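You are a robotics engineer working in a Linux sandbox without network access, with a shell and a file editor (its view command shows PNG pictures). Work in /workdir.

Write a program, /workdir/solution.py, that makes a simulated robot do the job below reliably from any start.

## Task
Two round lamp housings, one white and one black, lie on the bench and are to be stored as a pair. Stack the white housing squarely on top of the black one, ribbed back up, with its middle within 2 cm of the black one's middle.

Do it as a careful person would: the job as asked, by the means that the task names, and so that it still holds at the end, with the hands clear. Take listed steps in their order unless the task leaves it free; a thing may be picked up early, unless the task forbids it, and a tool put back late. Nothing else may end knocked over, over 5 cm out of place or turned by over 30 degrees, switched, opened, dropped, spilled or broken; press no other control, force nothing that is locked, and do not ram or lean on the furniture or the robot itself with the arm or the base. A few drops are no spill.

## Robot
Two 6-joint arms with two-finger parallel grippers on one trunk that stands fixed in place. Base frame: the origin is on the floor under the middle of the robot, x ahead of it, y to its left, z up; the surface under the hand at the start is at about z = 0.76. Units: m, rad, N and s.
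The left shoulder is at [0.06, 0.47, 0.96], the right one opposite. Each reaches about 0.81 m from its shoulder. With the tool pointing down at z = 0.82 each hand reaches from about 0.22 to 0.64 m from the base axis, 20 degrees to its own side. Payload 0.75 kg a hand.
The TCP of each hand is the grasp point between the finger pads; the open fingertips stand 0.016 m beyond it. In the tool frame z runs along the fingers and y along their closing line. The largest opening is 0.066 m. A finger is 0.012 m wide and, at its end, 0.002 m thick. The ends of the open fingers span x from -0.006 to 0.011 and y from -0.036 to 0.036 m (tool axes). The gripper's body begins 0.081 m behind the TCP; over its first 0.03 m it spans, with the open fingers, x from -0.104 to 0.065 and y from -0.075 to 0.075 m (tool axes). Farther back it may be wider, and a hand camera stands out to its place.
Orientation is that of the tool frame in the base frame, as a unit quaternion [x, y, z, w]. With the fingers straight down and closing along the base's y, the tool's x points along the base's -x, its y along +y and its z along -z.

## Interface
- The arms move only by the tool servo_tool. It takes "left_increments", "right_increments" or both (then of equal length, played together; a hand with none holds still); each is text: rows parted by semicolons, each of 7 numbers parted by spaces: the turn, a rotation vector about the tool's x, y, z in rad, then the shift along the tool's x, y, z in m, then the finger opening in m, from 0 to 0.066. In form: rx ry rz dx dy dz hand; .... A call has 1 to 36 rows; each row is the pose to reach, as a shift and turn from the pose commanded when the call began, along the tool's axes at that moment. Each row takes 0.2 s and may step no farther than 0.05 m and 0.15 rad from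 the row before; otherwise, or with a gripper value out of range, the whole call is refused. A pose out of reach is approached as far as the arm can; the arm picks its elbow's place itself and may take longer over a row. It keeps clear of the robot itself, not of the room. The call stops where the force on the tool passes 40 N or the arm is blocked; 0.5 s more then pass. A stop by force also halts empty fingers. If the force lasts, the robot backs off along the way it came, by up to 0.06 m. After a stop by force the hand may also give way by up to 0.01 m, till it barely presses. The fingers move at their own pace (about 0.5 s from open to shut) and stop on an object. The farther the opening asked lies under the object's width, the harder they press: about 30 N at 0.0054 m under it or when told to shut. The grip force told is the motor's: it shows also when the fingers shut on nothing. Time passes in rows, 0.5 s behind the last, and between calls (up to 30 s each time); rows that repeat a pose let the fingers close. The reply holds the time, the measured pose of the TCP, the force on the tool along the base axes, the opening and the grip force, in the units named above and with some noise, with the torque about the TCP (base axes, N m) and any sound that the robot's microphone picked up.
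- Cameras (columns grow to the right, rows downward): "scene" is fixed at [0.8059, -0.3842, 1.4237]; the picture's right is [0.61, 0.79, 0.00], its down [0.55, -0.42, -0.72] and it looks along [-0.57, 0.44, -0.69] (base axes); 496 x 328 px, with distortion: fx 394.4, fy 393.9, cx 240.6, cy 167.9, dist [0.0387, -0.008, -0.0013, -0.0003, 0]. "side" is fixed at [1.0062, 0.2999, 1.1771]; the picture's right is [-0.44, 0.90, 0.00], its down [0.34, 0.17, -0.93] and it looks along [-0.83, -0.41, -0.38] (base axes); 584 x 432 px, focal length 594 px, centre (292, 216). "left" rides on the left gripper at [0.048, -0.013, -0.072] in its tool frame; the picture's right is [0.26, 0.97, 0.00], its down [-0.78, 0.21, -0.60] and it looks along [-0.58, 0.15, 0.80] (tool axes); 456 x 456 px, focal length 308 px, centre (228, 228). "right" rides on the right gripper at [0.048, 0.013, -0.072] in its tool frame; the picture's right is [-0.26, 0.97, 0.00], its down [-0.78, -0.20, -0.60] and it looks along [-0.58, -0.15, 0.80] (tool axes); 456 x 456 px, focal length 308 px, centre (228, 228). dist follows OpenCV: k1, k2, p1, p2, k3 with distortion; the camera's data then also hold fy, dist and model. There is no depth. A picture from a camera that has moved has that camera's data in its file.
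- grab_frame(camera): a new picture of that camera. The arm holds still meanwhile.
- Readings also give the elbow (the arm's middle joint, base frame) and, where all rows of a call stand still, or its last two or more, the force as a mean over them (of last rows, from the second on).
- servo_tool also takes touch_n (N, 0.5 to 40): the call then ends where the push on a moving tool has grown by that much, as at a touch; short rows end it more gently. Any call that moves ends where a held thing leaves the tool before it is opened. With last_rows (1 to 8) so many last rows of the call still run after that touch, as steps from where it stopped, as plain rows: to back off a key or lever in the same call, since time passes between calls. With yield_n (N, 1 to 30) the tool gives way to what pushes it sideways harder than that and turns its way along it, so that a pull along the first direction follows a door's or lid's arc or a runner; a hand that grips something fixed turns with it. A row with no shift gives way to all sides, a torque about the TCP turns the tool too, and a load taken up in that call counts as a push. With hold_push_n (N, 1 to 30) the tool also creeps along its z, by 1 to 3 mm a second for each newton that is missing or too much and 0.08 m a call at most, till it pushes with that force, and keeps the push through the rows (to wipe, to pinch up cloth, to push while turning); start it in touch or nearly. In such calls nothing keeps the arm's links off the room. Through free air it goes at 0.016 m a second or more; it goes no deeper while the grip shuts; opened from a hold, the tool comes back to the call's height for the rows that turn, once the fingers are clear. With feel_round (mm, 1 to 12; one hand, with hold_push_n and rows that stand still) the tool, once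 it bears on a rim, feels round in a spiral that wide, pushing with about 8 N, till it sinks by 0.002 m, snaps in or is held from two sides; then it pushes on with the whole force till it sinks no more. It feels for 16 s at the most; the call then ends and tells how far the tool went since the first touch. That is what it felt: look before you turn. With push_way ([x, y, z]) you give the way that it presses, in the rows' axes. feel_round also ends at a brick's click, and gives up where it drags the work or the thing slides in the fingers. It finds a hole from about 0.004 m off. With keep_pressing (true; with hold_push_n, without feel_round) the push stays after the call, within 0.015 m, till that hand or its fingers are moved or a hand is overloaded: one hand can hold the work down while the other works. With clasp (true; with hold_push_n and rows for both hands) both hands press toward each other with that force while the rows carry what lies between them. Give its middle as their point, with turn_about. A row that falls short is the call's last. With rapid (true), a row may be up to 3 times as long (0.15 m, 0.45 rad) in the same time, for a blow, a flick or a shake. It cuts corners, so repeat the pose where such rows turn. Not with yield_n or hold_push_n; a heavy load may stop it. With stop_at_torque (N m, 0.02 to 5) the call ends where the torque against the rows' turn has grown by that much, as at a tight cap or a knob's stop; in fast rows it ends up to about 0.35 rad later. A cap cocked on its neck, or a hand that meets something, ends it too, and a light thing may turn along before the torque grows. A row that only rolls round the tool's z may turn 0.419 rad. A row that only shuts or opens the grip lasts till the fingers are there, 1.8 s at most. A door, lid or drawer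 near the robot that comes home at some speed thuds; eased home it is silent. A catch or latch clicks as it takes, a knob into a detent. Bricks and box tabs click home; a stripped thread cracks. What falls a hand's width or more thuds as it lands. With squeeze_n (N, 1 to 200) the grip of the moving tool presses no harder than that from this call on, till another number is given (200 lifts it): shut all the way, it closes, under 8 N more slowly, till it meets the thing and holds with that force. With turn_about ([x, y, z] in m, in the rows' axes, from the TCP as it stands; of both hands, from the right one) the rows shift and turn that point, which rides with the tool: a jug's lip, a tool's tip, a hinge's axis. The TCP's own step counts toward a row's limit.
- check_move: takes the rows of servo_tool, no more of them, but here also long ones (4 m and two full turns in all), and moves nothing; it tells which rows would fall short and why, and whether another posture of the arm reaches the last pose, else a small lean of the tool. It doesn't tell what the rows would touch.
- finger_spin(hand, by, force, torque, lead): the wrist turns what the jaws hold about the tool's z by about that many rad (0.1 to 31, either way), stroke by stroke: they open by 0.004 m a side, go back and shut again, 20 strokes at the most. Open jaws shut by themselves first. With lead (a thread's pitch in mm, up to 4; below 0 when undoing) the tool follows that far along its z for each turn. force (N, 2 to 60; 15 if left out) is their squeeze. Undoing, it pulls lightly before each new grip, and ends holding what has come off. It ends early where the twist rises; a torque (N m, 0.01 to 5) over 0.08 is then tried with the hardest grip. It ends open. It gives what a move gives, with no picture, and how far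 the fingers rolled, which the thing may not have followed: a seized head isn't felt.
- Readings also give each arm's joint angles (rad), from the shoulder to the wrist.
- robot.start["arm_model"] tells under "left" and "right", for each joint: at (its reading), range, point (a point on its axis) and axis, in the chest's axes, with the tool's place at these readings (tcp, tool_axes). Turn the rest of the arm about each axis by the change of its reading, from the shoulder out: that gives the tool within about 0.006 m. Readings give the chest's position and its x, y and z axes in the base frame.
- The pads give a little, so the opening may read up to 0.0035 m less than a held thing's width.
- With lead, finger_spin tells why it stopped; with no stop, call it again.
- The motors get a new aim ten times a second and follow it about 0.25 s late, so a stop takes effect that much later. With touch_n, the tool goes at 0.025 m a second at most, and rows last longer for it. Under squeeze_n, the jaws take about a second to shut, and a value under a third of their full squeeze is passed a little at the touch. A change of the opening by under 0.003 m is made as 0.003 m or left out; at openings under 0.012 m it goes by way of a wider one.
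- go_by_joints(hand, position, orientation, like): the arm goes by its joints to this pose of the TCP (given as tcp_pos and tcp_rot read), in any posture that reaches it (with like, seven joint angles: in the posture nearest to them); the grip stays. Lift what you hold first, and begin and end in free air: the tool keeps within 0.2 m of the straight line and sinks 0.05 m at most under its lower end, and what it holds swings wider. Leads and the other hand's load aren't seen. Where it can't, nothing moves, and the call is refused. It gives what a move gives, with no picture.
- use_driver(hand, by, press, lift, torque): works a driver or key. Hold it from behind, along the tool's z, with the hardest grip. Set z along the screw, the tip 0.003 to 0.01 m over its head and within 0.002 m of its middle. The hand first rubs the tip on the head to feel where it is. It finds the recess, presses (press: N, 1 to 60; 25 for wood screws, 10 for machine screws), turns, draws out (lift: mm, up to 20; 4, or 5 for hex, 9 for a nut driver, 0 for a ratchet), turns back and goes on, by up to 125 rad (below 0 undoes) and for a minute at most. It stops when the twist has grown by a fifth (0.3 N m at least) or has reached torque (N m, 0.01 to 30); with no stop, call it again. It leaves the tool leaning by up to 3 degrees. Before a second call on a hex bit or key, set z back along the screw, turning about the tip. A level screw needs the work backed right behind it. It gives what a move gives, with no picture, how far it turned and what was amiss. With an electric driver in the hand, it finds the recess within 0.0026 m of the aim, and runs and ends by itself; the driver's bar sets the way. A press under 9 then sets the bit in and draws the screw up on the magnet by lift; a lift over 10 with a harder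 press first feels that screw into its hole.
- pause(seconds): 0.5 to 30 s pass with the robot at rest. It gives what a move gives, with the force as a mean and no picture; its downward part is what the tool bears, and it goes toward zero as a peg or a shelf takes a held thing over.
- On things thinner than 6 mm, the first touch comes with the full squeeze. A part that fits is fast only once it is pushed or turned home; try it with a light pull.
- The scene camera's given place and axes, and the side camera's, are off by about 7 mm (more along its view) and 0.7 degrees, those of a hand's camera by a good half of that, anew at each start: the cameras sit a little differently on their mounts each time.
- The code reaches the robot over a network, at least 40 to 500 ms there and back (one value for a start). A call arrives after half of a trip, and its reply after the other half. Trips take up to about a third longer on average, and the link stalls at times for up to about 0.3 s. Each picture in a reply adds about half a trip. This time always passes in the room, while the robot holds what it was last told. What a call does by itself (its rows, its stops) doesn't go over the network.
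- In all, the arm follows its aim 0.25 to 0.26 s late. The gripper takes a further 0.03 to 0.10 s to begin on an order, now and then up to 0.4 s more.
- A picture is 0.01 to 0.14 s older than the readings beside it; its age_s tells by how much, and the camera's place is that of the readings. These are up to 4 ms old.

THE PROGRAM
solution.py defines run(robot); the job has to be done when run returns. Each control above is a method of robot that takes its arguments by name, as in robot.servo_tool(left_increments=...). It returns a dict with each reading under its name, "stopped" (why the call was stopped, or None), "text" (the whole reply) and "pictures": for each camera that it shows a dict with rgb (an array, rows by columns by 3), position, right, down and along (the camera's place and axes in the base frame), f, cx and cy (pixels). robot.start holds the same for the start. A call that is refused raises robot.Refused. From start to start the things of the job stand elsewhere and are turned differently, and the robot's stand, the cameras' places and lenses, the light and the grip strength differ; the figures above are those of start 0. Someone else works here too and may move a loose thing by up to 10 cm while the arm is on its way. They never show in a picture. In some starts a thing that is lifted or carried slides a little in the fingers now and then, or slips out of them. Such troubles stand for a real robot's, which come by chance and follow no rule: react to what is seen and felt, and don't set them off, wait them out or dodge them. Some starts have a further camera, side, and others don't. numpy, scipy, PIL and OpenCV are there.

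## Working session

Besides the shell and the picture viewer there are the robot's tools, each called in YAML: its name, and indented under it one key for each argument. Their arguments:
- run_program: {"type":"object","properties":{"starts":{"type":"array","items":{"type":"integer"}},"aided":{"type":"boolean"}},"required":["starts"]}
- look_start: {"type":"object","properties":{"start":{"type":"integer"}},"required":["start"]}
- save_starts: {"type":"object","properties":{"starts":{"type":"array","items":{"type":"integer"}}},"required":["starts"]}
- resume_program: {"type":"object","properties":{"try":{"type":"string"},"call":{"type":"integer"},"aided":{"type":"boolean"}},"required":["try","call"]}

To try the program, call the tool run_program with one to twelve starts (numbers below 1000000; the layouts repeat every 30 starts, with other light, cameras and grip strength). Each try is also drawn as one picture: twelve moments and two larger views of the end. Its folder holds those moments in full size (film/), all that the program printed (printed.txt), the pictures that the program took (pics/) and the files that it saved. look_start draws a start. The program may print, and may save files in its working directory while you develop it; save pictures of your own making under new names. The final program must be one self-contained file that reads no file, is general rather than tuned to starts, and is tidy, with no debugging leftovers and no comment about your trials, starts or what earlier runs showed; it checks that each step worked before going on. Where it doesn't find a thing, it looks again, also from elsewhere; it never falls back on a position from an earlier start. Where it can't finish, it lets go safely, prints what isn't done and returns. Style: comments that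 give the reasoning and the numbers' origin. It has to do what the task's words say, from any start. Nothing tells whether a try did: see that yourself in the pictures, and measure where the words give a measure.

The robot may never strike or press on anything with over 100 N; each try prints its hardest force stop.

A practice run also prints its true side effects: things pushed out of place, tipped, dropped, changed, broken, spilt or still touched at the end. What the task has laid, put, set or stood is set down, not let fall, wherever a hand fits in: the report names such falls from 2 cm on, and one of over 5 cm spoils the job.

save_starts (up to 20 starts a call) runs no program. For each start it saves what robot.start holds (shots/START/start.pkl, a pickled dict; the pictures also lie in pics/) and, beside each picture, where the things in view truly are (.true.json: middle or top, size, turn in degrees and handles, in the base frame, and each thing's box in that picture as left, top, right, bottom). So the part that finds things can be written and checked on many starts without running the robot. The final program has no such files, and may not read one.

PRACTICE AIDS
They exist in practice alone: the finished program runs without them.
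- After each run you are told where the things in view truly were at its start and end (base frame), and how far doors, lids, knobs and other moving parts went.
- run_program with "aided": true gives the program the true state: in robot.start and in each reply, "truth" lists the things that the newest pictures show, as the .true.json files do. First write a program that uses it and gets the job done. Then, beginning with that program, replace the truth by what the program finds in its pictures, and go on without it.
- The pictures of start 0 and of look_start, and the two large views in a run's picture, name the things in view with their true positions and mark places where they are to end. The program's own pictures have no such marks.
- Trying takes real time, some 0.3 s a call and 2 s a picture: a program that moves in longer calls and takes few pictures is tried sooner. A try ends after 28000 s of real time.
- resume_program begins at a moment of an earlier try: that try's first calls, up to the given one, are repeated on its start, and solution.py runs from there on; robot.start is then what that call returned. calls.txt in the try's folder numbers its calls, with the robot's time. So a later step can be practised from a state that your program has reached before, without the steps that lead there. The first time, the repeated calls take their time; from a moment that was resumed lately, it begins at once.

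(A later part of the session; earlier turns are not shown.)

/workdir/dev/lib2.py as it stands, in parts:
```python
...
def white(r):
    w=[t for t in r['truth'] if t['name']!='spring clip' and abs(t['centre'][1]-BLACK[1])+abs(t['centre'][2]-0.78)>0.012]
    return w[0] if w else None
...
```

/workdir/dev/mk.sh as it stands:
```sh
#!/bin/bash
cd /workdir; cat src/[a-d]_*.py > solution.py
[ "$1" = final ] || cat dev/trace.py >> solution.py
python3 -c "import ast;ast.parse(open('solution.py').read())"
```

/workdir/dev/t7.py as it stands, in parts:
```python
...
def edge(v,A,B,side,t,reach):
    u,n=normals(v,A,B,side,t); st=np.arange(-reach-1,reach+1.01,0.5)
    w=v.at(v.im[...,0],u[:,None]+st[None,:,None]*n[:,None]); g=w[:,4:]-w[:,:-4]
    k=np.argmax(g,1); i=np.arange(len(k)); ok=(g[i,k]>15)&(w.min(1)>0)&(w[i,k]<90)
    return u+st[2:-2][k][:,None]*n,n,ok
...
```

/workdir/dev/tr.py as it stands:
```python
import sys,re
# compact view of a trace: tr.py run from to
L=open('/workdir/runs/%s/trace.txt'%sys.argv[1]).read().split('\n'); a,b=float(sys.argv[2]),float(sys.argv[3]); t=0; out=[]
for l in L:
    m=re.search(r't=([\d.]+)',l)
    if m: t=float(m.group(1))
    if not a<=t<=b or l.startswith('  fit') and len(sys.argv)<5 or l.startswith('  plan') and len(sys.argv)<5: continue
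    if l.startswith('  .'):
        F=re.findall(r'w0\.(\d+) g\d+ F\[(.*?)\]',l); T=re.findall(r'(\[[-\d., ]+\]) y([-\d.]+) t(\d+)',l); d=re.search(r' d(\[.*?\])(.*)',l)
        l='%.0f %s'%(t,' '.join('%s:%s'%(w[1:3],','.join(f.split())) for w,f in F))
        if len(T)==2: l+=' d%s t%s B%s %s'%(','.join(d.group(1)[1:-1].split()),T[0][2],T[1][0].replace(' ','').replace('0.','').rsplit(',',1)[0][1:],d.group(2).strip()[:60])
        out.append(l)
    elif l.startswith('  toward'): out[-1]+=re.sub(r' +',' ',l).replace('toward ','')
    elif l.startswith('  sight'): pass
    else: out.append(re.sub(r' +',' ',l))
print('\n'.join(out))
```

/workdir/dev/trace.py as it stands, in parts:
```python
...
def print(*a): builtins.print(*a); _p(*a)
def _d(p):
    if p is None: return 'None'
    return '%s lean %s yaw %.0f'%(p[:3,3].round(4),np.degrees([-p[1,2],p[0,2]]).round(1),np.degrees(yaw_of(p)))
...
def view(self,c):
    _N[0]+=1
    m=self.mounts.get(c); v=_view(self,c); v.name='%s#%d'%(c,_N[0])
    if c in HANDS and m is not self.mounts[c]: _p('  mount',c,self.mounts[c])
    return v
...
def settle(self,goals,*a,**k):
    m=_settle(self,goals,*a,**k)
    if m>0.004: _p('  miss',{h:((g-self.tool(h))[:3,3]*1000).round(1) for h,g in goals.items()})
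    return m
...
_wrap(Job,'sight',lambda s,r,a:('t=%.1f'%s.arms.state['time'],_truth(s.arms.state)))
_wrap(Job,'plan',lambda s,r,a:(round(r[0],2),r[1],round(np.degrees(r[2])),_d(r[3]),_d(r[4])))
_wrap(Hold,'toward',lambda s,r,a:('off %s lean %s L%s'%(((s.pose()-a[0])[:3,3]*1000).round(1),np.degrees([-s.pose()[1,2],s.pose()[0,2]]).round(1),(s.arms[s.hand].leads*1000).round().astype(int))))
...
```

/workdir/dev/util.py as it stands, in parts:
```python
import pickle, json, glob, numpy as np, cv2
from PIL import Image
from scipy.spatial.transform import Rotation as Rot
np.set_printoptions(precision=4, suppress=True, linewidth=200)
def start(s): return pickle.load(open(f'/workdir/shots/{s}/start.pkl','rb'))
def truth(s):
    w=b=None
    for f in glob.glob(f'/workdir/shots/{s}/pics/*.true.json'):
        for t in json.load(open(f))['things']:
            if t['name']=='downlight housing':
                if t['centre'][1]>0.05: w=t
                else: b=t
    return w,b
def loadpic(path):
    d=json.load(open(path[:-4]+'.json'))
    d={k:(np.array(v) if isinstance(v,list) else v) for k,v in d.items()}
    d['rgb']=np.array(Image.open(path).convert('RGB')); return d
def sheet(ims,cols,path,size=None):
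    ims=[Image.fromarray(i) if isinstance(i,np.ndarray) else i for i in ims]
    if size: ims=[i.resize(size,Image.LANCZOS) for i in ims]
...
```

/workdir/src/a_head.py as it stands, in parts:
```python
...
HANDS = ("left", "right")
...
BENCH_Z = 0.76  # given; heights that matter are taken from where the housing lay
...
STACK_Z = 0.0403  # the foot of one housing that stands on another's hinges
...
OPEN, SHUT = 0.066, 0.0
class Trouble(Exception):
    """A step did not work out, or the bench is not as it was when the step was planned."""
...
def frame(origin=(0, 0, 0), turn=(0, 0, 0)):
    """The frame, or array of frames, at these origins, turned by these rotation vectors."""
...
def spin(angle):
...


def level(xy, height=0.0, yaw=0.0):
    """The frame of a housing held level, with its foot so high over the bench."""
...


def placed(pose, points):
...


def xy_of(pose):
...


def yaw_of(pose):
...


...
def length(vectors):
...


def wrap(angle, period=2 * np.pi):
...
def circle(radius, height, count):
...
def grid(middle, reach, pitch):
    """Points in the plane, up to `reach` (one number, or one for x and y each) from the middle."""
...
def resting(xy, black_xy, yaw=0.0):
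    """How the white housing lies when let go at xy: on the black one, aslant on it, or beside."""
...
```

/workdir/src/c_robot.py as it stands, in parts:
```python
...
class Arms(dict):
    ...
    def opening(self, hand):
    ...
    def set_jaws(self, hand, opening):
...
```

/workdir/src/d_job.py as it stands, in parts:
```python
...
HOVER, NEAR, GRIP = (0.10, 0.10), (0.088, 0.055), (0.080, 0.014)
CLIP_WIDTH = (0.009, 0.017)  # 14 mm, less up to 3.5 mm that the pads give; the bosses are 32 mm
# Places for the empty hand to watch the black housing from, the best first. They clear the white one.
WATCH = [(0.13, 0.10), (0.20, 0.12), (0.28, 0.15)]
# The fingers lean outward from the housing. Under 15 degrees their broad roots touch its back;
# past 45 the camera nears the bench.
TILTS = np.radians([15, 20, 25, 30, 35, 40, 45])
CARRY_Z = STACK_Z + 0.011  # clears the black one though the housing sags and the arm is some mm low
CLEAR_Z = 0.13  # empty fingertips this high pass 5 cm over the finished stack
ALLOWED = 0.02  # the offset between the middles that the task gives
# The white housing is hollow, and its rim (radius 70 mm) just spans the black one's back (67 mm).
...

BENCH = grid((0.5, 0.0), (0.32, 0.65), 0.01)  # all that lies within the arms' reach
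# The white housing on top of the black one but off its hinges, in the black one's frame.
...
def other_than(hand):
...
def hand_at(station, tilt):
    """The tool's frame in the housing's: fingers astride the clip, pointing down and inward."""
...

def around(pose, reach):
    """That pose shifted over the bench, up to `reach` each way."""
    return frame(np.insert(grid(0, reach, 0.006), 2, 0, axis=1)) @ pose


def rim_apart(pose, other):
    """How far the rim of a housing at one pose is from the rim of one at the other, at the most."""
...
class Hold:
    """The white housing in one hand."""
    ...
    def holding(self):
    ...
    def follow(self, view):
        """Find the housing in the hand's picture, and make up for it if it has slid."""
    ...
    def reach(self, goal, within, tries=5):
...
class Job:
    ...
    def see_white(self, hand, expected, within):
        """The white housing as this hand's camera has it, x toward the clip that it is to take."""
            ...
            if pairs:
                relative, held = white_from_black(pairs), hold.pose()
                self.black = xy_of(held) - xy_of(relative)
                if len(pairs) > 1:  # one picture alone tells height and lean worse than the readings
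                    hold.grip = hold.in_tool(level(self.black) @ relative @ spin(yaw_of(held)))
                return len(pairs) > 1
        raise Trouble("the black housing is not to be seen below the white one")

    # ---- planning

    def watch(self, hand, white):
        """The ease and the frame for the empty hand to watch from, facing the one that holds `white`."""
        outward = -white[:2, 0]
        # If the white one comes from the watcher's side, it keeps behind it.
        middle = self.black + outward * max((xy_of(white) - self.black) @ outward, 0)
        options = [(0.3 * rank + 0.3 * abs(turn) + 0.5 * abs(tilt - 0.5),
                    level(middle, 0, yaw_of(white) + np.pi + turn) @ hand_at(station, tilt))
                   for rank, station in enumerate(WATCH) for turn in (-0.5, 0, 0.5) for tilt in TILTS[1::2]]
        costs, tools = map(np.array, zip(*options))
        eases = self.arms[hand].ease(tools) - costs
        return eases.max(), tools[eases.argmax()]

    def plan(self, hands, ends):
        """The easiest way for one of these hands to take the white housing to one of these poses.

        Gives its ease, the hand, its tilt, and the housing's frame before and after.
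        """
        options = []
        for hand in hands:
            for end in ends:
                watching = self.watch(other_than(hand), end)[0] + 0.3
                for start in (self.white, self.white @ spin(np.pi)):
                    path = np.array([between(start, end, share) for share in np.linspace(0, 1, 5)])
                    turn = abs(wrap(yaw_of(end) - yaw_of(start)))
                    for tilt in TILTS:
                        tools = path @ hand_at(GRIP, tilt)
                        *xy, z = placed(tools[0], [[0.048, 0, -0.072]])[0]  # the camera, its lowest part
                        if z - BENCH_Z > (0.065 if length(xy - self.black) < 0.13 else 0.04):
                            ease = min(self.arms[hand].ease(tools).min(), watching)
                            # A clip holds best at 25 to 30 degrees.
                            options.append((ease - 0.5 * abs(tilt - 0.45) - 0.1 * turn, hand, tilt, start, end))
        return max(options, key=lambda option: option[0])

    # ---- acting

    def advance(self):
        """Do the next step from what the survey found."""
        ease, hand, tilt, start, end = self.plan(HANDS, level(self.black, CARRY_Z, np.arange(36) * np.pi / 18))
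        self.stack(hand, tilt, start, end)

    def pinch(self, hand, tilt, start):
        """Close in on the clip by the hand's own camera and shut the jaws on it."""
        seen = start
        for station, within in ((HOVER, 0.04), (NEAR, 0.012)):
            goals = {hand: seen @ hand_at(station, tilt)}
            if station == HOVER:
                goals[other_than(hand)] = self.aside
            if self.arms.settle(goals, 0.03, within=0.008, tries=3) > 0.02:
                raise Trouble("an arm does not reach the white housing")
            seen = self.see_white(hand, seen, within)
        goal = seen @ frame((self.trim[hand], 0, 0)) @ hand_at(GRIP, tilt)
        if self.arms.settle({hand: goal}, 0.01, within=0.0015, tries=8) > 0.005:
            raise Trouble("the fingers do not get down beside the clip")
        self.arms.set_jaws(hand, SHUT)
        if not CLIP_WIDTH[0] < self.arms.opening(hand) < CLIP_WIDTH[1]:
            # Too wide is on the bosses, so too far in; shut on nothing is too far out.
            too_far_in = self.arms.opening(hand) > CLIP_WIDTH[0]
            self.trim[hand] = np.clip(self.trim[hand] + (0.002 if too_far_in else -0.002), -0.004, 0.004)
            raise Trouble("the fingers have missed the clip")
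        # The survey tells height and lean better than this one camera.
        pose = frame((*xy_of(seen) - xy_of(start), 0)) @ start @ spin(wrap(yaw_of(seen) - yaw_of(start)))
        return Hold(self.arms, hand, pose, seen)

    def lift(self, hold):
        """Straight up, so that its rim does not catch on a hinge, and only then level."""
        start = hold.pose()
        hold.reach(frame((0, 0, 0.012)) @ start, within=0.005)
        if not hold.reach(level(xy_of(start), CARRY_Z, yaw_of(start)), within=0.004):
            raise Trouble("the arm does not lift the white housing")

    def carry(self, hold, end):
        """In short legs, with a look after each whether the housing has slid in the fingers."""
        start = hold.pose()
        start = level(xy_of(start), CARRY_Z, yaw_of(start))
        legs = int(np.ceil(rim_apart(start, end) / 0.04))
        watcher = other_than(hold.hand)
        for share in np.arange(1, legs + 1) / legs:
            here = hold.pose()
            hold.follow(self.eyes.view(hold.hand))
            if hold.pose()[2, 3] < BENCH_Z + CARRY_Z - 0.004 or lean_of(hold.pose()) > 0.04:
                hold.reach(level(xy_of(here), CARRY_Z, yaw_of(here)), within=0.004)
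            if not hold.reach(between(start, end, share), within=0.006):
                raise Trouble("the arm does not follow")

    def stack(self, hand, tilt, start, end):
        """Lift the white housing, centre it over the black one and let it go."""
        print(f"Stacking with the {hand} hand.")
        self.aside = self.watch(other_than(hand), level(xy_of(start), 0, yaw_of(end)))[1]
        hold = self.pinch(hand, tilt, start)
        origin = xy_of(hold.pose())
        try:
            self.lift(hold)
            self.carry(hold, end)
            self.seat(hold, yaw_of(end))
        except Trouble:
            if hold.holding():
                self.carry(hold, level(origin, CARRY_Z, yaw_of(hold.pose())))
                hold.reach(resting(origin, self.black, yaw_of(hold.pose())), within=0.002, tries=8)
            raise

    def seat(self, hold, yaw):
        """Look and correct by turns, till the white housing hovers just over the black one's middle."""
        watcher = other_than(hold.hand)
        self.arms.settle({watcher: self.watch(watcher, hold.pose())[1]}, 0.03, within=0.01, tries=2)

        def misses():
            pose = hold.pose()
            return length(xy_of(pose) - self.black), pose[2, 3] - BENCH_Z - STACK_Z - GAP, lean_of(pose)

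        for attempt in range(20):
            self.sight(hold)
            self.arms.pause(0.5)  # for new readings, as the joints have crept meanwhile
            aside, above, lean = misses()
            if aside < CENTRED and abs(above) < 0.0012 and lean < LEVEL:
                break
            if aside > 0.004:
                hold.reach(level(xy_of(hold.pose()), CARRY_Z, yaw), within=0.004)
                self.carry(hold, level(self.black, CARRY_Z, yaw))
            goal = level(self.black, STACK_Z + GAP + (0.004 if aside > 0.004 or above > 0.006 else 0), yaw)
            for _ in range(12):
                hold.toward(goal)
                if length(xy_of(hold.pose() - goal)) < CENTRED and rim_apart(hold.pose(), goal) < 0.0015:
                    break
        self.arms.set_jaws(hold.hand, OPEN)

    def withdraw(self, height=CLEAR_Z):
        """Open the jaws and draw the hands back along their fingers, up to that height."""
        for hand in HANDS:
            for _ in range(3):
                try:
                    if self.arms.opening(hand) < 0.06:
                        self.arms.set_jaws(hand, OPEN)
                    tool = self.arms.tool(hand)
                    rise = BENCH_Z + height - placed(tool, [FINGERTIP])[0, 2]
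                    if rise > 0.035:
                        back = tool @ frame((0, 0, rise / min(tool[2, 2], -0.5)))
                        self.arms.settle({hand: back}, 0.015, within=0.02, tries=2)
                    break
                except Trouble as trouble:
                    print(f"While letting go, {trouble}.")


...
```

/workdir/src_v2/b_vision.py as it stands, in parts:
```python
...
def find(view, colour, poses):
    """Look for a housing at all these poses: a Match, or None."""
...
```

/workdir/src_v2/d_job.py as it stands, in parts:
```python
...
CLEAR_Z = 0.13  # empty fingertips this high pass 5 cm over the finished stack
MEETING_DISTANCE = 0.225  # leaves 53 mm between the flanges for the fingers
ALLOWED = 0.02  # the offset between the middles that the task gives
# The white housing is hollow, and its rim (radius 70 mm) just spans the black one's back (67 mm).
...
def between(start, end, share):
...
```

```bash
cd /workdir && python3 - <<'EOF'
s=open('src/d_job.py').read()
a=s.index('    # ---- planning'); b=s.index('    def seat(')
new='''    # ---- planning

    def watch(self, hand, white):
        """The ease and the frame for the empty hand to watch from, facing the one that holds `white`."""
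        outward = -white[:2, 0]
        # If the white one comes from the watcher's side, it keeps behind it.
        middle = self.black + outward * max((xy_of(white) - self.black) @ outward, 0)
        tools = level(middle, 0, yaw_of(white) + np.pi) @ WATCH_FRAMES
        eases = self.arms[hand].ease(tools) - WATCH_COSTS
        return eases.max(), tools[eases.argmax()]

    def ways(self, hand, starts, ends):
        """For each start (rows) and end (columns): the ease of carrying with that hand, and its tilt."""
        starts, shares = starts[:, None, None], np.linspace(0, 1, 6)
        turns = wrap(yaw_of(ends[:, None]) - yaw_of(starts))
        xy = xy_of(starts) + shares[:, None] * (xy_of(ends[:, None]) - xy_of(starts))
        paths = level(xy, CARRY_Z, yaw_of(starts) + shares * turns)
        paths[:, :, :1], paths[:, :, -1] = starts, ends
        eases = []
        for tilt in TILTS:
            tools = paths @ hand_at(GRIP, tilt)
            camera = placed(tools, [[0.048, 0, -0.072]])[..., 0, :]  # the gripper's lowest part
            lowest = np.where(length(camera[..., :2] - self.black) < 0.13, 0.065, 0.04)
            ease = np.where(camera[..., 2] < BENCH_Z + lowest, -9, self.arms[hand].ease(tools)).min(-1)
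            # A clip holds best at 25 to 30 degrees, and a short turn is better than a long one.
            eases.append(ease - 0.5 * abs(tilt - 0.45) - 0.1 * abs(turns[..., 0]))
        return np.max(eases, axis=0), TILTS[np.argmax(eases, axis=0)]

    def meeting_places(self):
        """Poses on the bench beside the black housing, where one hand leaves the white one to the other."""
        spots = self.black + circle(MEETING_DISTANCE, 0, 24)[:, :2]
        # There is bench as near to the robot as a housing lies; nearer may be its edge.
        inland = spots[:, 0] >= min(self.white[0, 3], self.black[0])
        return level(spots[inland, None], 0, HEADINGS).reshape(-1, 4, 4)

    def plan(self):
        """The easiest next carry: the hand, its tilt, and the white housing's frame before and after."""
        starts = np.array([self.white, self.white @ spin(np.pi)])
        stacks, meetings = level(self.black, CARRY_Z, HEADINGS), self.meeting_places()
        # How well the other hand can watch, for each hand and heading over the black one.
        watching = {hand: 0.3 + np.array([self.watch(other_than(hand), end)[0] for end in stacks])
                    for hand in HANDS}
        options = []
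        for hand in HANDS:
            other = other_than(hand)
            onward = np.minimum(self.ways(other, meetings @ spin(np.pi), stacks)[0], watching[other]).max(1)
            # Handing over takes a second pinch, so it has to be much easier than going straight.
            for ends, after, cost in ((stacks, watching[hand], 0), (meetings, onward, 0.35)):
                eases, tilts = self.ways(hand, starts, ends)
                eases = np.minimum(eases, after) + 0.1 * eases - cost
                row, column = np.unravel_index(eases.argmax(), eases.shape)
                options.append((eases[row, column], hand, tilts[row, column], starts[row], ends[column]))
        return max(options, key=lambda option: option[0])[1:]

    # ---- acting

    def advance(self):
        """Carry the white housing onto the black one, or to where the other hand can."""
        hand, tilt, start, end = self.plan()
        stacking = end[2, 3] > BENCH_Z + STACK_Z
        print(f"The {hand} hand carries the white housing {'onto' if stacking else 'beside'} the black one.")
        watcher = other_than(hand)
        hold = self.pinch(hand, tilt, start, self.watch(watcher, level(xy_of(start), 0, yaw_of(end)))[1])
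        start = hold.pose()
        try:
            self.lift(hold)
            self.carry(hold, xy_of(end), yaw_of(end))
            if stacking:
                self.arms.settle({watcher: self.watch(watcher, end)[1]}, 0.03, within=0.01, tries=2)
                self.seat(hold, yaw_of(end))
            else:
                self.set_down(hold)
        except Trouble as trouble:
            if not hold.holding():
                raise
            print(f"Putting it back, as {trouble}.")
            self.carry(hold, xy_of(start), yaw_of(start), look=False)
            hold.reach(resting(xy_of(start), self.black, yaw_of(start)), within=0.002, tries=8)

    def pinch(self, hand, tilt, start, aside):
        """Close in on the clip by the hand's own camera and shut the jaws; the other hand goes `aside`."""
        seen = start
        for station, within in ((HOVER, 0.04), (NEAR, 0.012)):
            goals = {hand: seen @ hand_at(station, tilt)}
            if station == HOVER:
                goals[other_than(hand)] = aside
            if self.arms.settle(goals, 0.03, within=0.008, tries=3) > 0.02:
                raise Trouble("an arm does not reach the white housing")
            seen = self.see_white(hand, seen, within)
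        goal = seen @ frame((self.trim[hand], 0, 0)) @ hand_at(GRIP, tilt)
        if self.arms.settle({hand: goal}, 0.01, within=0.0015, tries=8) > 0.005:
            raise Trouble("the fingers do not get down beside the clip")
        self.arms.set_jaws(hand, SHUT)
        if not CLIP_WIDTH[0] < self.arms.opening(hand) < CLIP_WIDTH[1]:
            # Too wide is on the bosses, so too far in; shut on nothing is too far out.
            too_far_in = self.arms.opening(hand) > CLIP_WIDTH[0]
            self.trim[hand] = np.clip(self.trim[hand] + (0.002 if too_far_in else -0.002), -0.004, 0.004)
            raise Trouble("the fingers have missed the clip")
        # The survey tells height and lean better than this one camera.
        pose = frame((*xy_of(seen) - xy_of(start), 0)) @ start @ spin(wrap(yaw_of(seen) - yaw_of(start)))
        return Hold(self.arms, hand, pose, seen)

    def lift(self, hold):
        """Straight up at first, so that its rim does not catch on a hinge, and only then level."""
        start = hold.pose()
        hold.reach(frame((0, 0, 0.012)) @ start, within=0.005)
        if not hold.reach(level(xy_of(start), CARRY_Z, yaw_of(start)), within=0.004):
            raise Trouble("the arm does not lift the white housing")

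    def carry(self, hold, xy, yaw, look=True):
        """In short legs, with a look before each whether the housing has slid in the fingers."""
        start, end = level(xy_of(hold.pose()), CARRY_Z, yaw_of(hold.pose())), level(xy, CARRY_Z, yaw)
        legs = int(np.ceil(rim_apart(start, end) / 0.04))
        for leg in range(legs):
            if look:
                hold.follow(self.eyes.view(hold.hand))
            here = between(start, end, leg / legs)
            if rim_apart(hold.pose(), here) > 0.005:
                hold.reach(here, within=0.004)
            if not hold.reach(between(start, end, (leg + 1) / legs), within=0.005) and look:
                raise Trouble("the arm does not follow")

    def set_down(self, hold):
        """Lower the housing onto the bench, if the black one has left room for it."""
        for camera in [other_than(hold.hand), *self.eyes.fixed]:
            black = find(self.eyes.view(camera), "black", around(level(self.black), 0.12))
            if black is not None:
                self.black = xy_of(black.pose)
                break
        away = xy_of(hold.pose()) - self.black
        if length(away) < MEETING_DISTANCE - 0.02:
            self.carry(hold, self.black + MEETING_DISTANCE * away / length(away), yaw_of(hold.pose()))
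        hold.follow(self.eyes.view(hold.hand))
        pose = hold.pose()
        for height, within in ((0.008, 0.005), (0, 0.002)):
            hold.reach(level(xy_of(pose), height, yaw_of(pose)), within)

'''
s=s[:a]+new+s[b:]
s=s.replace('''        watcher = other_than(hold.hand)
        self.arms.settle({watcher: self.watch(watcher, hold.pose())[1]}, 0.03, within=0.01, tries=2)

''','')
s=s.replace('''                hold.reach(level(xy_of(hold.pose()), CARRY_Z, yaw), within=0.004)
                self.carry(hold, level(self.black, CARRY_Z, yaw))''','''                self.carry(hold, self.black, yaw)''')
s=s.replace('''# Places for the empty hand to watch the black housing from, the best first. They clear the white one.
WATCH = [(0.13, 0.10), (0.20, 0.12), (0.28, 0.15)]
''','')
s=s.replace('''ALLOWED = 0.02 ''','''MEETING_DISTANCE = 0.225  # leaves 53 mm between the flanges for the fingers
ALLOWED = 0.02 ''')
s=s.replace('''BENCH = grid(''','''HEADINGS = np.radians(np.arange(0, 360, 10))
BENCH = grid(''')
s=s.replace('''def around(pose''','''# Where the empty hand may watch the black housing from, clear of the white one. Near it, straight
# across from the other hand and at about 30 degrees is best; the rest is for a shorter reach.
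WATCH_COSTS, WATCH_FRAMES = map(np.array, zip(*[
    (cost + 0.3 * abs(turn) + 0.5 * abs(tilt - 0.5), spin(turn) @ hand_at(station, tilt))
    for cost, station in ((0, (0.13, 0.10)), (0.3, (0.20, 0.12)), (0.6, (0.28, 0.15)))
    for turn in (-0.5, 0, 0.5) for tilt in TILTS[1::2]]))


def around(pose''',1)
open('src/d_job.py','w').write(s)
s=open('dev/trace.py').read()
s=s.replace("(round(r[0],2),r[1],round(np.degrees(r[2])),_d(r[3]),_d(r[4]))","(r[0],round(np.degrees(r[1])),_d(r[2]),_d(r[3]))")
open('dev/trace.py','w').write(s)
EOF
dev/mk.sh; cd dev; cat > p1.py <<'EOF'
from util import *
import glob,time
exec(''.join(open(f).read() for f in sorted(glob.glob('/workdir/src/[a-d]_*.py'))))
class R: pass
def show(j):
    out=''
    for _ in range(3):
        hand,tilt,a,b=j.plan()
        path=np.array([between(a,b,k) for k in np.linspace(0,1,5)]); we,wt=j.watch(other_than(hand),b)
        out+=' %s t%.0f %.0f>%.0f e%.1f w%.1f'%(hand[0],np.degrees(tilt),np.degrees(yaw_of(a)),np.degrees(yaw_of(b)),j.arms[hand].ease(path@hand_at(GRIP,tilt)).min(),we)
        if b[2,3]>0.78: break
        out+=' @%.2f,%.2f;'%tuple(xy_of(b)); j.white=b
    return out
for s in range(30):
    r=R(); r.start=start(s); tw,tb=truth(s)
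    j=Job(r); W=j.white=level(tw['centre'][:2],0,np.radians(tw['yaw'])); j.black=np.array(tb['centre'][:2]); t0=time.time()
    out='%2d'%s+show(j); dt=time.time()-t0
    j.white=level(j.black,STACK_Z,2.0); out+=' | again'+show(j)
    j.white=W; j.black=j.black+[0.05,-0.085]
    print(out,'| moved',show(j),'%.1fs'%dt)
EOF
python3 p1.py
```

```text
 0 l t20 140>120 e0.8 w1.0 | again r t25 -65>-70 e1.0 w1.0 | moved  l t15 140>120 e1.0 w1.0 @0.43,-0.03; r t25 -60>-60 e1.0 w0.9 0.4s
 1 l t15 140>140 e1.0 w1.0 | again r t25 -65>-70 e1.0 w1.0 | moved  l t15 140>120 e1.0 w1.0 @0.40,0.03; r t25 -60>-60 e1.0 w1.0 0.4s
 2 l t15 140>140 e0.9 w1.0 | again r t25 -65>-70 e1.0 w1.0 | moved  l t45 140>90 e1.0 w1.0 0.4s
 3 l t15 140>130 e1.0 w0.8 | again r t25 -65>-70 e1.0 w1.0 | moved  l t15 140>80 e1.0 w1.0 @0.51,0.06; r t25 -100>-100 e1.0 w0.8 0.4s
 4 l t15 140>100 e1.0 w1.0 @0.47,0.05; r t25 -80>-80 e1.0 w1.0 | again r t25 -65>-70 e1.0 w1.0 | moved  l t20 140>100 e0.9 w1.0 @0.52,-0.04; r t25 -80>-70 e1.0 w0.6 0.9s
 5 l t15 140>140 e1.0 w1.0 | again r t25 -65>-70 e1.0 w1.0 | moved  l t15 140>130 e1.0 w1.0 @0.37,0.00; r t25 -50>-50 e1.0 w1.0 0.4s
 6 l t40 140>80 e1.0 w1.0 | again r t25 -65>-70 e1.0 w1.0 | moved  l t45 140>90 e1.0 w1.0 0.5s
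 7 l t20 140>100 e1.0 w1.0 @0.47,0.05; r t30 -80>-80 e1.0 w1.0 | again r t25 -65>-70 e1.0 w1.0 | moved  l t20 140>100 e1.0 w1.0 @0.52,-0.03; r t30 -80>-70 e1.0 w0.6 0.9s
 8 l t40 140>80 e1.0 w1.0 | again r t25 -65>-70 e1.0 w1.0 | moved  l t45 140>90 e1.0 w1.0 0.4s
 9 l t15 140>120 e1.0 w1.0 | again r t25 -65>-70 e1.0 w1.0 | moved  l t15 140>130 e1.0 w1.0 @0.40,-0.01; r t25 -50>-50 e1.0 w0.9 0.4s
10 l t20 140>140 e0.6 w1.0 | again r t25 -65>-70 e1.0 w1.0 | moved  l t20 140>120 e0.9 w1.0 0.4s
11 l t15 140>100 e1.0 w1.0 @0.46,0.03; r t25 -80>-80 e1.0 w0.9 | again r t25 -65>-70 e1.0 w1.0 | moved  l t20 140>110 e0.9 w1.0 @0.51,-0.05; r t30 -70>-70 e0.8 w0.6 0.9s
12 l t20 140>120 e0.7 w1.0 | again r t25 -65>-70 e1.0 w1.0 | moved  l t15 140>100 e1.0 w1.0 @0.50,0.01; r t30 -80>-80 e1.0 w0.8 0.4s
13 l t20 140>140 e1.0 w0.8 | again r t25 -65>-70 e1.0 w1.0 | moved  l t20 140>90 e1.0 w1.0 @0.50,0.03; r t25 -90>-90 e1.0 w0.8 0.5s
14 l t15 140>110 e1.0 w1.0 | again r t25 -65>-70 e1.0 w1.0 | moved  l t15 140>140 e1.0 w1.0 @0.36,-0.03; r t25 -40>-40 e1.0 w0.8 0.5s
15 l t20 140>120 e0.9 w1.0 | again r t25 -65>-70 e1.0 w1.0 | moved  l t15 140>130 e1.0 w1.0 @0.42,-0.03; r t25 -50>-50 e1.0 w0.9 0.5s
16 l t20 140>120 e0.6 w1.0 | again r t25 -65>-70 e1.0 w1.0 | moved  l t30 140>100 e0.8 w1.0 @0.53,-0.06; r t25 -80>-80 e1.0 w0.9 0.5s
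17 l t15 140>140 e0.8 w1.0 | again r t25 -65>-70 e1.0 w0.9 | moved  l t20 140>130 e0.5 w1.0 0.5s
18 l t15 140>140 e0.9 w0.8 | again r t25 -65>-70 e1.0 w1.0 | moved  l t45 140>90 e0.8 w1.0 0.5s
19 l t15 140>140 e1.0 w0.8 | again r t25 -65>-70 e1.0 w1.0 | moved  l t15 140>100 e1.0 w1.0 @0.46,0.04; r t25 -80>-80 e1.0 w0.9 0.5s
20 l t20 140>100 e1.0 w1.0 @0.44,0.06; r t25 -80>-80 e1.0 w1.0 | again r t25 -65>-70 e1.0 w1.0 | moved  l t20 140>110 e1.0 w1.0 @0.49,-0.03; r t30 -70>-70 e1.0 w0.7 1.0s
21 l t15 140>100 e1.0 w1.0 @0.45,0.07; r t30 -80>-80 e1.0 w1.0 | again r t25 -65>-70 e1.0 w1.0 | moved  l t15 140>100 e1.0 w1.0 @0.50,-0.02; r t25 -80>-70 e1.0 w0.7 1.0s
22 l t20 140>110 e1.0 w1.0 @0.43,0.03; r t25 -70>-70 e1.0 w1.0 | again r t25 -65>-70 e1.0 w1.0 | moved  l t20 140>110 e1.0 w1.0 @0.48,-0.05; r t25 -70>-70 e1.0 w0.6 0.9s
23 l t15 140>90 e1.0 w1.0 @0.47,0.09; r t30 -90>-90 e1.0 w1.0 | again r t25 -65>-70 e1.0 w1.0 | moved  l t20 140>90 e0.9 w1.0 @0.52,0.00; r t25 -90>-70 e1.0 w0.7 0.9s
24 l t15 140>140 e1.0 w0.8 | again r t25 -65>-70 e1.0 w1.0 | moved  l t15 140>100 e1.0 w1.0 @0.45,0.09; l t25 100>120 e1.0 w1.0 0.5s
25 l t15 140>130 e1.0 w1.0 @0.37,0.03; r t25 -50>-50 e1.0 w1.0 | again r t25 -65>-70 e1.0 w1.0 | moved  l t15 140>130 e1.0 w1.0 @0.42,-0.05; r t25 -50>-50 e1.0 w0.7 0.9s
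26 l t20 140>120 e0.6 w1.0 | again r t25 -65>-70 e1.0 w1.0 | moved  l t15 140>100 e1.0 w1.0 @0.51,0.01; r t30 -80>-80 e0.9 w0.8 0.5s
27 l t15 140>90 e1.0 w1.0 @0.47,0.07; r t25 -90>-90 e1.0 w0.9 | again r t25 -65>-70 e1.0 w1.0 | moved  l t15 140>100 e1.0 w1.0 @0.52,-0.01; r t30 -80>-70 e1.0 w0.7 0.9s
28 l t15 140>120 e1.0 w1.0 @0.41,-0.00; r t25 -60>-60 e1.0 w1.0 | again r t25 -65>-70 e1.0 w1.0 | moved  l t15 140>120 e1.0 w1.0 @0.46,-0.09; r t25 -60>-60 e1.0 w0.6 0.9s
29 l t15 140>140 e1.0 w1.0 | again r t25 -65>-70 e1.0 w1.0 | moved  l t15 140>110 e1.0 w1.0 @0.44,0.03; r t25 -70>-70 e1.0 w1.0 0.5s
```

run_program:
  starts: [1,28,17]
  aided: true

```text
start 1: the program ran to its end; ended at 117 s after 76 calls; force stops 0; side effects: none; picture: runs/015_start1/film.png
truly, at the start (base frame, m): downlight housing middle [0.518, 0.172, 0.781], turned 140.0 degrees; downlight housing middle [0.352, -0.109, 0.78], turned 3.0 degrees; spring clip middle [0.273, -0.113, 0.783], turned to -0.0 degrees (shut 0.0, open 145.0); spring clip middle [0.458, 0.223, 0.785], turned to -0.0 degrees (shut 0.0, open 145.0); spring clip middle [0.431, -0.105, 0.783], turned to -0.0 degrees (shut 0.0, open 145.0); spring clip middle [0.579, 0.121, 0.783], turned to -0.0 degrees (shut 0.0, open 145.0)
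truly, at the end (base frame, m): downlight housing middle [0.351, -0.109, 0.819], turned 141.0 degrees; downlight housing middle [0.352, -0.109, 0.78], turned 3.0 degrees; spring clip middle [0.289, -0.059, 0.822], turned to -0.0 degrees (shut 0.0, open 145.0); spring clip middle [0.413, -0.158, 0.823], turned to -0.0 degrees (shut 0.0, open 145.0); spring clip middle [0.273, -0.113, 0.783], turned to -0.0 degrees (shut 0.0, open 145.0); spring clip middle [0.431, -0.105, 0.783], turned to -0.0 degrees (shut 0.0, open 145.0)
truly, parts that move: spring clip turns from 0 (shut) to 145 (open) degrees: -0 at the start, -0 to -0 on the way, -0 at the end; spring clip turns from 0 (shut) to 145 (open) degrees: -0 at the start, -0 to -0 on the way, -0 at the end; spring clip turns from 0 (shut) to 145 (open) degrees: -0 at the start, -0 to -0 on the way, -0 at the end; spring clip turns from 0 (shut) to 145 (open) degrees: -0 at the start, -0 to -0 on the way, -0 at the end; spring clip turns from 0 (shut) to 145 (open) degrees: 0.1 at the start, 0.1 to 0.1 on the way, 0.1 at the end; spring clip turns from 0 (shut) to 145 (open) degrees: -0 at the start, -0 to -0 on the way, -0 at the end; spring clip turns from 0 (shut) to 145 (open) degrees: 1.6 at the start, 1.6 to 1.6 on the way, 1.6 at the end; spring clip turns from 0 (shut) to 145 (open) degrees: -0 at the start, -0 to -0 on the way, -0 at the end
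The left hand carries the white housing onto the black one.
Done: the white housing lies on the black one, 1 mm off its middle and 1 degrees off level.

start 28: the program ran to its end; ended at 148 s after 109 calls; force stops 0; side effects: none; picture: runs/015_start28/film.png
truly, at the start (base frame, m): downlight housing middle [0.518, 0.172, 0.781], turned 140.0 degrees; downlight housing middle [0.411, -0.229, 0.78], turned -18.0 degrees; spring clip middle [0.458, 0.223, 0.785], turned to -0.0 degrees (shut 0.0, open 145.0); spring clip middle [0.335, -0.205, 0.783], turned to -0.0 degrees (shut 0.0, open 145.0); spring clip middle [0.486, -0.253, 0.783], turned to -0.0 degrees (shut 0.0, open 145.0); spring clip middle [0.579, 0.121, 0.783], turned to -0.0 degrees (shut 0.0, open 145.0)
truly, at the end (base frame, m): downlight housing middle [0.411, -0.229, 0.819], turned 119.0 degrees; downlight housing middle [0.411, -0.229, 0.78], turned -18.0 degrees; spring clip middle [0.45, -0.298, 0.822], turned to -0.0 degrees (shut 0.0, open 145.0); spring clip middle [0.372, -0.16, 0.823], turned to -0.0 degrees (shut 0.0, open 145.0); spring clip middle [0.486, -0.253, 0.783], turned to -0.0 degrees (shut 0.0, open 145.0); spring clip middle [0.335, -0.205, 0.783], turned to -0.0 degrees (shut 0.0, open 145.0); polybag middle [0.425, -0.696, 0.76]
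truly, parts that move: spring clip turns from 0 (shut) to 145 (open) degrees: -0 at the start, -0 to -0 on the way, -0 at the end; spring clip turns from 0 (shut) to 145 (open) degrees: -0 at the start, -0 to -0 on the way, -0 at the end; spring clip turns from 0 (shut) to 145 (open) degrees: -0 at the start, -0 to -0 on the way, -0 at the end; spring clip turns from 0 (shut) to 145 (open) degrees: -0 at the start, -0 to -0 on the way, -0 at the end; spring clip turns from 0 (shut) to 145 (open) degrees: 0.1 at the start, 0.1 to 0.1 on the way, 0.1 at the end; spring clip turns from 0 (shut) to 145 (open) degrees: -0 at the start, -0 to -0 on the way, -0 at the end; spring clip turns from 0 (shut) to 145 (open) degrees: 1.3 at the start, 1.3 to 1.3 on the way, 1.3 at the end; spring clip turns from 0 (shut) to 145 (open) degrees: -0 at the start, -0 to -0 on the way, -0 at the end
The left hand carries the white housing beside the black one.
The right hand carries the white housing onto the black one.
Done: the white housing lies on the black one, 0 mm off its middle and 0 degrees off level.

start 17: the program ran to its end; ended at 133 s after 95 calls; force stops 0; side effects: none; picture: runs/015_start17/film.png
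truly, at the start (base frame, m): downlight housing middle [0.468, 0.422, 0.781], turned 140.0 degrees; downlight housing middle [0.331, -0.067, 0.78], turned 179.0 degrees; spring clip middle [0.252, -0.066, 0.783], turned to -0.0 degrees (shut 0.0, open 145.0); spring clip middle [0.41, -0.068, 0.783], turned to -0.0 degrees (shut 0.0, open 145.0); spring clip middle [0.408, 0.473, 0.785], turned to -0.0 degrees (shut 0.0, open 145.0); spring clip middle [0.529, 0.371, 0.783], turned to -0.0 degrees (shut 0.0, open 145.0)
truly, at the end (base frame, m): downlight housing middle [0.331, -0.067, 0.819], turned 118.0 degrees; downlight housing middle [0.331, -0.067, 0.78], turned 179.0 degrees; spring clip middle [0.294, 0.003, 0.822], turned to -0.0 degrees (shut 0.0, open 145.0); spring clip middle [0.369, -0.137, 0.822], turned to -0.0 degrees (shut 0.0, open 145.0); spring clip middle [0.252, -0.066, 0.783], turned to -0.0 degrees (shut 0.0, open 145.0); spring clip middle [0.41, -0.068, 0.783], turned to -0.0 degrees (shut 0.0, open 145.0); polybag middle [0.375, -0.446, 0.76]; polybag middle [0.68, -0.426, 0.76]
truly, parts that move: spring clip turns from 0 (shut) to 145 (open) degrees: -0 at the start, -0 to -0 on the way, -0 at the end; spring clip turns from 0 (shut) to 145 (open) degrees: -0 at the start, -0 to -0 on the way, -0 at the end; spring clip turns from 0 (shut) to 145 (open) degrees: -0 at the start, -0 to -0 on the way, -0 at the end; spring clip turns from 0 (shut) to 145 (open) degrees: -0 at the start, -0 to -0 on the way, -0 at the end; spring clip turns from 0 (shut) to 145 (open) degrees: 0.5 at the start, 0.5 to 0.5 on the way, 0.5 at the end; spring clip turns from 0 (shut) to 145 (open) degrees: -0 at the start, -0 to -0 on the way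, -0 at the end; spring clip turns from 0 (shut) to 145 (open) degrees: -0 at the start, -0 to -0 on the way, -0 at the end; spring clip turns from 0 (shut) to 145 (open) degrees: -0 at the start, -0 to -0 on the way, -0 at the end
The left hand carries the white housing onto the black one.
Done: the white housing lies on the black one, 1 mm off its middle and 0 degrees off level.
```

```bash
cd /workdir; python3 dev/tr.py 015_start17 0 200 | cut -c1-170
```

```text
 mount left (array([ 0.0003, -0.0013, 0.0009]), np.float64(0.9358974358974359))
 mount right (array([ 0.0013, 0.0005, -0.0025]), np.float64(0.9230769230769231))
 look_round (True, '[0.4743 0.4168 0.76 ] lean [-0. 0.] yaw -42', array([ 0.3369, -0.071 ]), '[0.468, 0.422, 0.781] y140.0 t1 [0.331, -0.067, 0.78] y179.0 t0 d[137 489 1]
The left hand carries the white housing onto the black one.
8 65:1,-1,7 65:-15,-6,1 d137,489,1 t1 B331,-067 
 miss {'left': array([-1.6, 0.6, -6.7]), 'right': array([ 3. , -2.5, -5.3])}
 see_white [0.4695 0.4227 0.7614] lean [-0.2 2.2] yaw 143
10 65:4,2,4 d137,489,1 t1 B331,-067 
 see_white [0.4705 0.4229 0.7611] lean [-0.8 2.2] yaw 143
13 65:1,0,3 d137,489,1 t1 B331,-067 
15 65:-2,-2,2 d137,489,1 t1 B331,-067 
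17 12:0,1,3 d137,488,1 t0 B331,-067 
18 12:8,2,-7 d132,488,2 t1 B331,-067  off [ -5.1 -1. -11.3] lean [-0.2 1.3] L[-14 24]
20 12:-5,-1,-3 d134,488,9 t1 B331,-067  off [-3.4 -0.5 -3.7] lean [-0.1 0.6] L[-14 27]
22 12:-2,1,-4 d134,489,10 t1 B331,-067  off [-2.8 0.1 -3.5] lean [-0. 0.6] L[-14 31]
24 12:-6,-1,-2 d137,489,13 t0 B331,-067  off [ 0.2 0.9 -0.2] lean [0.1 0.1] L[-14 28]
26 12:-8,-2,-5 d136,487,51 t0 B331,-067  off [-0.5 -1.3 -1. ] lean [-0.1 -0.1] L[-14 27]
 inhand [-0.7 0.2 0.7] [-1. 2.4] 34/36
29 12:-6,0,-5 d128,455,50 t3 B331,-067  off [ 0. 3.3 -1.3] lean [ 0. -0.] L[-14 28]
 inhand [-0.7 -0.2 1. ] [-1. 2.8] 34/36
32 12:5,0,-1 d123,419,55 t2 B331,-067  off [4.9 2.1 3.5] lean [ 0.2 -0.6] L[-14 26]
34 12:5,0,-4 d117,417,50 t3 B331,-067  off [-0.8 -0.1 -1.4] lean [-0. 0.4] L[-9 26]
 inhand [-0.4 -0.1 0.5] [-1.1 2.7] 35/36
37 12:3,-1,-4 d111,384,51 t3 B331,-067  off [ 2.3 2.3 -0.1] lean [ 0.1 -0.2] L[-9 28]
 inhand [-0.2 -0.1 1.2] [-1. 3.] 31/35
40 12:-3,0,-5 d97,350,47 t4 B331,-067  off [-3.1 2.6 -3.8] lean [0.3 0.5] L[-5 28]
41 12:2,0,-4 d98,349,49 t3 B331,-067  off [-1.5 2. -2.4] lean [0.2 0.4] L[-5 29]
 inhand [-0.8 -0. 0.4] [-0.9 2.3] 35/36
44 12:-6,4,-4 d89,314,51 t3 B331,-067  off [-0.9 2.4 -0.4] lean [ 0.3 -0.1] L[-8 29]
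 inhand [-0.7 0.2 -0.7] [-0.8 1.5] 36/36
47 12:-5,4,-6 d81,280,52 t2 B331,-067  off [ 1.2 2.6 -0.3] lean [ 0.3 -0.1] L[-8 29]
 inhand [-0.5 -0.3 -1.1] [-0.8 1.4] 35/36
50 12:3,1,-4 d72,243,52 t2 B331,-067  off [ 1.1 1.4 -0.3] lean [ 0.1 -0. ] L[-5 29]
 inhand [-0.7 0. -1.6] [-0.9 1.2] 36/36
53 12:-3,4,-5 d61,210,51 t2 B331,-067  off [-0.2 2.9 -0.8] lean [ 0.3 -0.2] L[-7 29]
 inhand [-0.7 -0.2 -1. ] [-0.8 1.6] 36/36
56 12:-2,3,-4 d54,173,52 t3 B331,-067  off [2.1 1.9 0.8] lean [-0.1 0.2] L[-6 29]
 inhand [-0.8 0.1 -1.1] [-0.7 1.5] 36/36
58 12:-4,7,-5 d42,139,50 t3 B331,-067  off [ 0.1 2.5 -1.1] lean [ 0.2 -0.2] L[-6 29]
 inhand [-0.7 -0.1 -1.9] [-0.8 0.7] 36/36
61 12:-2,4,-4 d33,102,52 t2 B331,-067  off [ 1. 1.1 -0.1] lean [ 0.1 -0.1] L[-4 29]
 inhand [-0.4 0.1 -2.5] [-0.7 0.7] 35/36
64 12:-5,8,-3 d24,68,52 t2 B331,-067  off [0.8 2. 0.4] lean [0.1 0. ] L[-5 29]
 inhand [-0.4 -0.2 -1.8] [-0.8 0.8] 35/36
67 12:-6,10,-3 d15,31,52 t2 B331,-067  off [1.4 0.8 0.4] lean [ 0.1 -0.2] L[-3 29]
 inhand [-0.4 0. -1.7] [-0.7 0.7] 35/36
70 12:-6,10,-3 d5,-2,50 t2 B331,-067  off [ 0.8 3. -1.1] lean [ 0.1 -0.1] L[-4 29]
72 65:-4,-2,1 d5,-2,50 t2 B331,-067 
 inhand [-0.7 0.2 -2.8] [-0.7 0.5] 36/36
 rel 2 [ 4.2 -1.8 50.7] [1. 1.8]
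 inhand [-0.4 0.3 -2.5] [-0.7 0.5] 36/36
76 12:7,-14,-4 d1,-1,44 t1 B331,-067  off [ 0.6 -1. -6.7] lean [0.5 0.4] L[-4 43]
78 12:6,-10,-1 d1,0,49 t1 B331,-067  off [ 1.2 0.3 -1.5] lean [0.4 0.3] L[-4 44]
80 12:5,-12,-2 d-1,0,46 t1 B331,-067  off [-1.2 0.1 -0.3] lean [0.1 0.3] L[-3 44]
81 12:0,3,-4 d-1,1,45 t1 B331,-067  off [-1.4 0.7 -0.8] lean [0.3 0.2] L[-3 44]
83 12:3,-5,-2 d-1,0,46 t1 B331,-067  off [-1. 0.3 -0.2] lean [0.1 0.1] L[-3 44]
85 12:2,-5,-2 d0,1,45 t1 B331,-067  off [-0.3 0.6 -0.2] lean [0. 0.1] L[-3 44]
86 12:0,0,-5 d0,1,45 t1 B331,-067  off [ 0.3 1.1 -0.7] lean [ 0.3 -0.1] L[-3 44]
88 12:4,-6,-3 d0,0,46 t1 B331,-067  off [0.4 0. 0.4] lean [-0.1 -0.1] L[-3 44]
 inhand [-0.1 0.1 -3.3] [-0.6 -0.1] 36/36
 rel 2 [ 0.1 0.6 46.1] [0.2 0.5]
92 12:6,-12,-3 d0,-1,44 t0 B331,-067  off [ 0.4 -0.9 1.8] lean [-0.1 0.3] L[-2 44]
94 12:4,-10,-2 d0,-2,44 t0 B331,-067  off [ 0.5 -1.4 2.3] lean [-0.3 -0. ] L[-2 44]
96 12:4,-9,-2 d0,-1,44 t0 B331,-067  off [ 0.5 -0.7 1.7] lean [-0. -0.1] L[-2 44]
97 12:6,-11,-2 d0,0,42 t0 B331,-067  off [-0.4 0.2 0.3] lean [-0.1 0.1] L[-2 44]
 inhand [-0.1 -0. -3.5] [-0.5 -0.1] 36/37
 rel 2 [-0.4 0.1 42.2] [0.2 0.3]
101 12:4,-8,-3 d0,0,42 t0 B331,-067  off [-0.2 -0.2 0.4] lean [-0. 0.1] L[-2 44]
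 inhand [ 0.9 -0.5 -4.5] [-0.7 -0.7] 36/36
 rel 2 [-0.5 1.1 41.7] [0.6 0.1]
105 12:4,-10,-3 d0,-2,44 t0 B331,-067  off [ 0.2 -1. 1.2] lean [ 0. -0.1] L[-2 44]
106 12:3,-7,-2 d0,-2,44 t0 B331,-067  off [ 0.1 -0.3 0.7] lean [0.2 0. ] L[-2 44]
 inhand [ 0. 0.3 -3.8] [-0.6 -0.4] 35/36
 rel 2 [ 0.3 -1.8 44.3] [-0.2 -0.3]
110 12:2,-5,-4 d-1,0,41 t0 B331,-067  off [-1.5 0.4 -0.3] lean [0. 0.1] L[-2 44]
112 12:2,-2,-4 d-1,1,41 t0 B331,-067  off [-0.5 0.8 -0.6] lean [ 0.2 -0.1] L[-2 44]
114 12:1,-2,-4 d0,1,41 t1 B331,-067  off [ 0.3 1.5 -0.7] lean [0.2 0. ] L[-2 44]
115 12:-4,4,-3 d-1,0,42 t0 B331,-067  off [-1.5 0. 0.2] lean [-0. 0.1] L[-2 44]
117 12:1,-1,-5 d1,0,43 t0 B331,-067  off [ 0.7 -0.7 1.3] lean [-0.3 -0.2] L[-2 44]
119 12:-2,4,-5 d0,0,42 t0 B331,-067  off [0. 0.1 0.6] lean [-0.1 0.1] L[-2 44]
 inhand [-0.2 0.1 -4.1] [-0.6 -0.7] 36/36
 rel 2 [ 0.1 0.4 42.4] [0. 0.4]
 RELEASE t=120.8 [ 0.26 0.04 43.21] [-0. 0.3] yaw 120 [0.331, -0.067, 0.822] y118.0 t0 [0.331, -0.067, 0.78] y179.0 t0 d[ 0 0 42]
123 65:4,-5,-4 d0,0,39 t0 B331,-067 
125 65:4,-10,3 d0,0,39 t0 B331,-067 
 miss {'left': array([-1. , 2.3, -5.8])}
 rel 4 [ 0.6 0.4 40.2] [0.2 0.1]
 look_round (True, '[ 0.341 -0.0744 0.8002] lean [0.2 0.1] yaw -47', array([ 0.3405, -0.0748]), '[0.331, -0.067, 0.819] y118.0 t0 [0.331, -0.067, 0.78] y179.0 t0 d[ 0 0 3
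130 65:1,-1,-4 d0,0,39 t0 B331,-067 
133 65:1,0,-9 d0,0,39 t0 B331,-067 
 miss {'right': array([ 2.2, -1.3, 13.7])}
Done: the white housing lies on the black one, 1 mm off its middle and 0 degrees off level.
```

```bash
cd /workdir && grep -hE "rel |RELEASE|inhand|carries" runs/015_start1/trace.txt runs/015_start28/trace.txt | cut -c1-170 | tr -s ' '
```

```text
The left hand carries the white housing onto the black one.
 inhand [-2.3 -2.2 -4.1] [-0.7 -0.3] 21/24
 inhand [-2.7 -2.1 -6.1] [-0.7 -1.7] 20/24
 inhand [-0.5 -1.7 12.8] [0.3 9.5] 20/26
 inhand [-1.7 -1.9 -0.9] [-1.2 0.8] 19/23
 inhand [-1.9 -2.2 -1.8] [-0.7 0.3] 22/26
 inhand [-1.5 -1.6 -1.7] [-0.2 0.4] 21/24
 inhand [-2.3 -2.9 -4.5] [-0.9 -1. ] 20/24
 inhand [-1.9 -2.7 -4. ] [-1.1 -0.7] 21/24
 inhand [-1.8 -2.3 -5. ] [-0.8 -1.3] 21/24
 inhand [-1.6 -2.3 -4.6] [-0.9 -1. ] 21/25
 rel 2 [ 2.6 -5. 57.8] [-1.1 -1.1]
 inhand [-1.5 -2.4 -3.5] [-0.9 -0.6] 20/24
 inhand [-1.6 -2.6 -2. ] [-1.4 0.1] 21/26
 rel 2 [ 0.9 0.6 46. ] [0.4 0.2]
 inhand [-1.7 -2.4 -4.4] [-0.8 -1.3] 22/25
 rel 2 [-0.2 0.2 42.5] [ 0. -0.1]
 RELEASE t=103.9 [-0.26 0.06 42.9 ] [-0. -0.2] yaw 140 [0.352, -0.109, 0.822] y141.0 t0 [0.352, -0.109, 0.78] y3.0 t0 d[ 0 0 42]
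 rel 4 [-1.2 0.5 40.1] [-0.6 -0.6]
The left hand carries the white housing beside the black one.
 inhand [-0.7 1.3 -3. ] [ 0. -0.2] 24/27
 inhand [-0.6 1.5 -0.7] [-0.1 1. ] 22/26
 inhand [-0.6 1.3 -0.5] [-0.4 1.1] 22/27
 inhand [0.1 1.1 3.7] [-0.9 3.4] 23/27
 inhand [-0.1 1.3 1.7] [-0.3 2.2] 23/26
 inhand [0.1 1.3 2. ] [-0.6 2. ] 24/28
 inhand [0.1 1.1 0.9] [-0.6 1.7] 24/27
The right hand carries the white housing onto the black one.
 inhand [-0.4 2.8 1.7] [0.9 3.2] 38/41
 inhand [-0.6 2.2 0.7] [0.8 3. ] 40/41
 inhand [-0.5 2.7 1.9] [0.8 3.3] 38/41
 inhand [-0.6 2.8 1.8] [0.7 3.3] 39/41
 inhand [-0.2 2.9 1.4] [0.7 2.9] 35/41
 inhand [-0.3 2.5 2.1] [0.9 3.5] 38/41
 inhand [-0.2 2.6 1.5] [0.8 2.9] 37/41
 rel 2 [ 1.1 2.6 51.9] [-2.6 -0.9]
 inhand [-0.4 2.7 1.3] [0.8 3.1] 37/41
 rel 2 [-0.2 -0.6 45.9] [-0.6 -0.2]
 inhand [-0.5 3. 1.4] [0.9 2.9] 37/42
 rel 2 [ 0.7 0.1 42.2] [-0.2 -0.3]
 inhand [-0.4 2.5 0.7] [0.6 2.5] 36/43
 rel 2 [-0.1 0.1 41.6] [-0.3 0.1]
 RELEASE t=136.4 [-0.1 -0.28 41.88] [-0.3 0.1] yaw -60 [0.411, -0.229, 0.821] y120.0 t1 [0.411, -0.229, 0.78] y-18.0 t0 d[ 0 0 41]
 rel 4 [ 0.2 -0.3 39.8] [ 0. -0.2]
```

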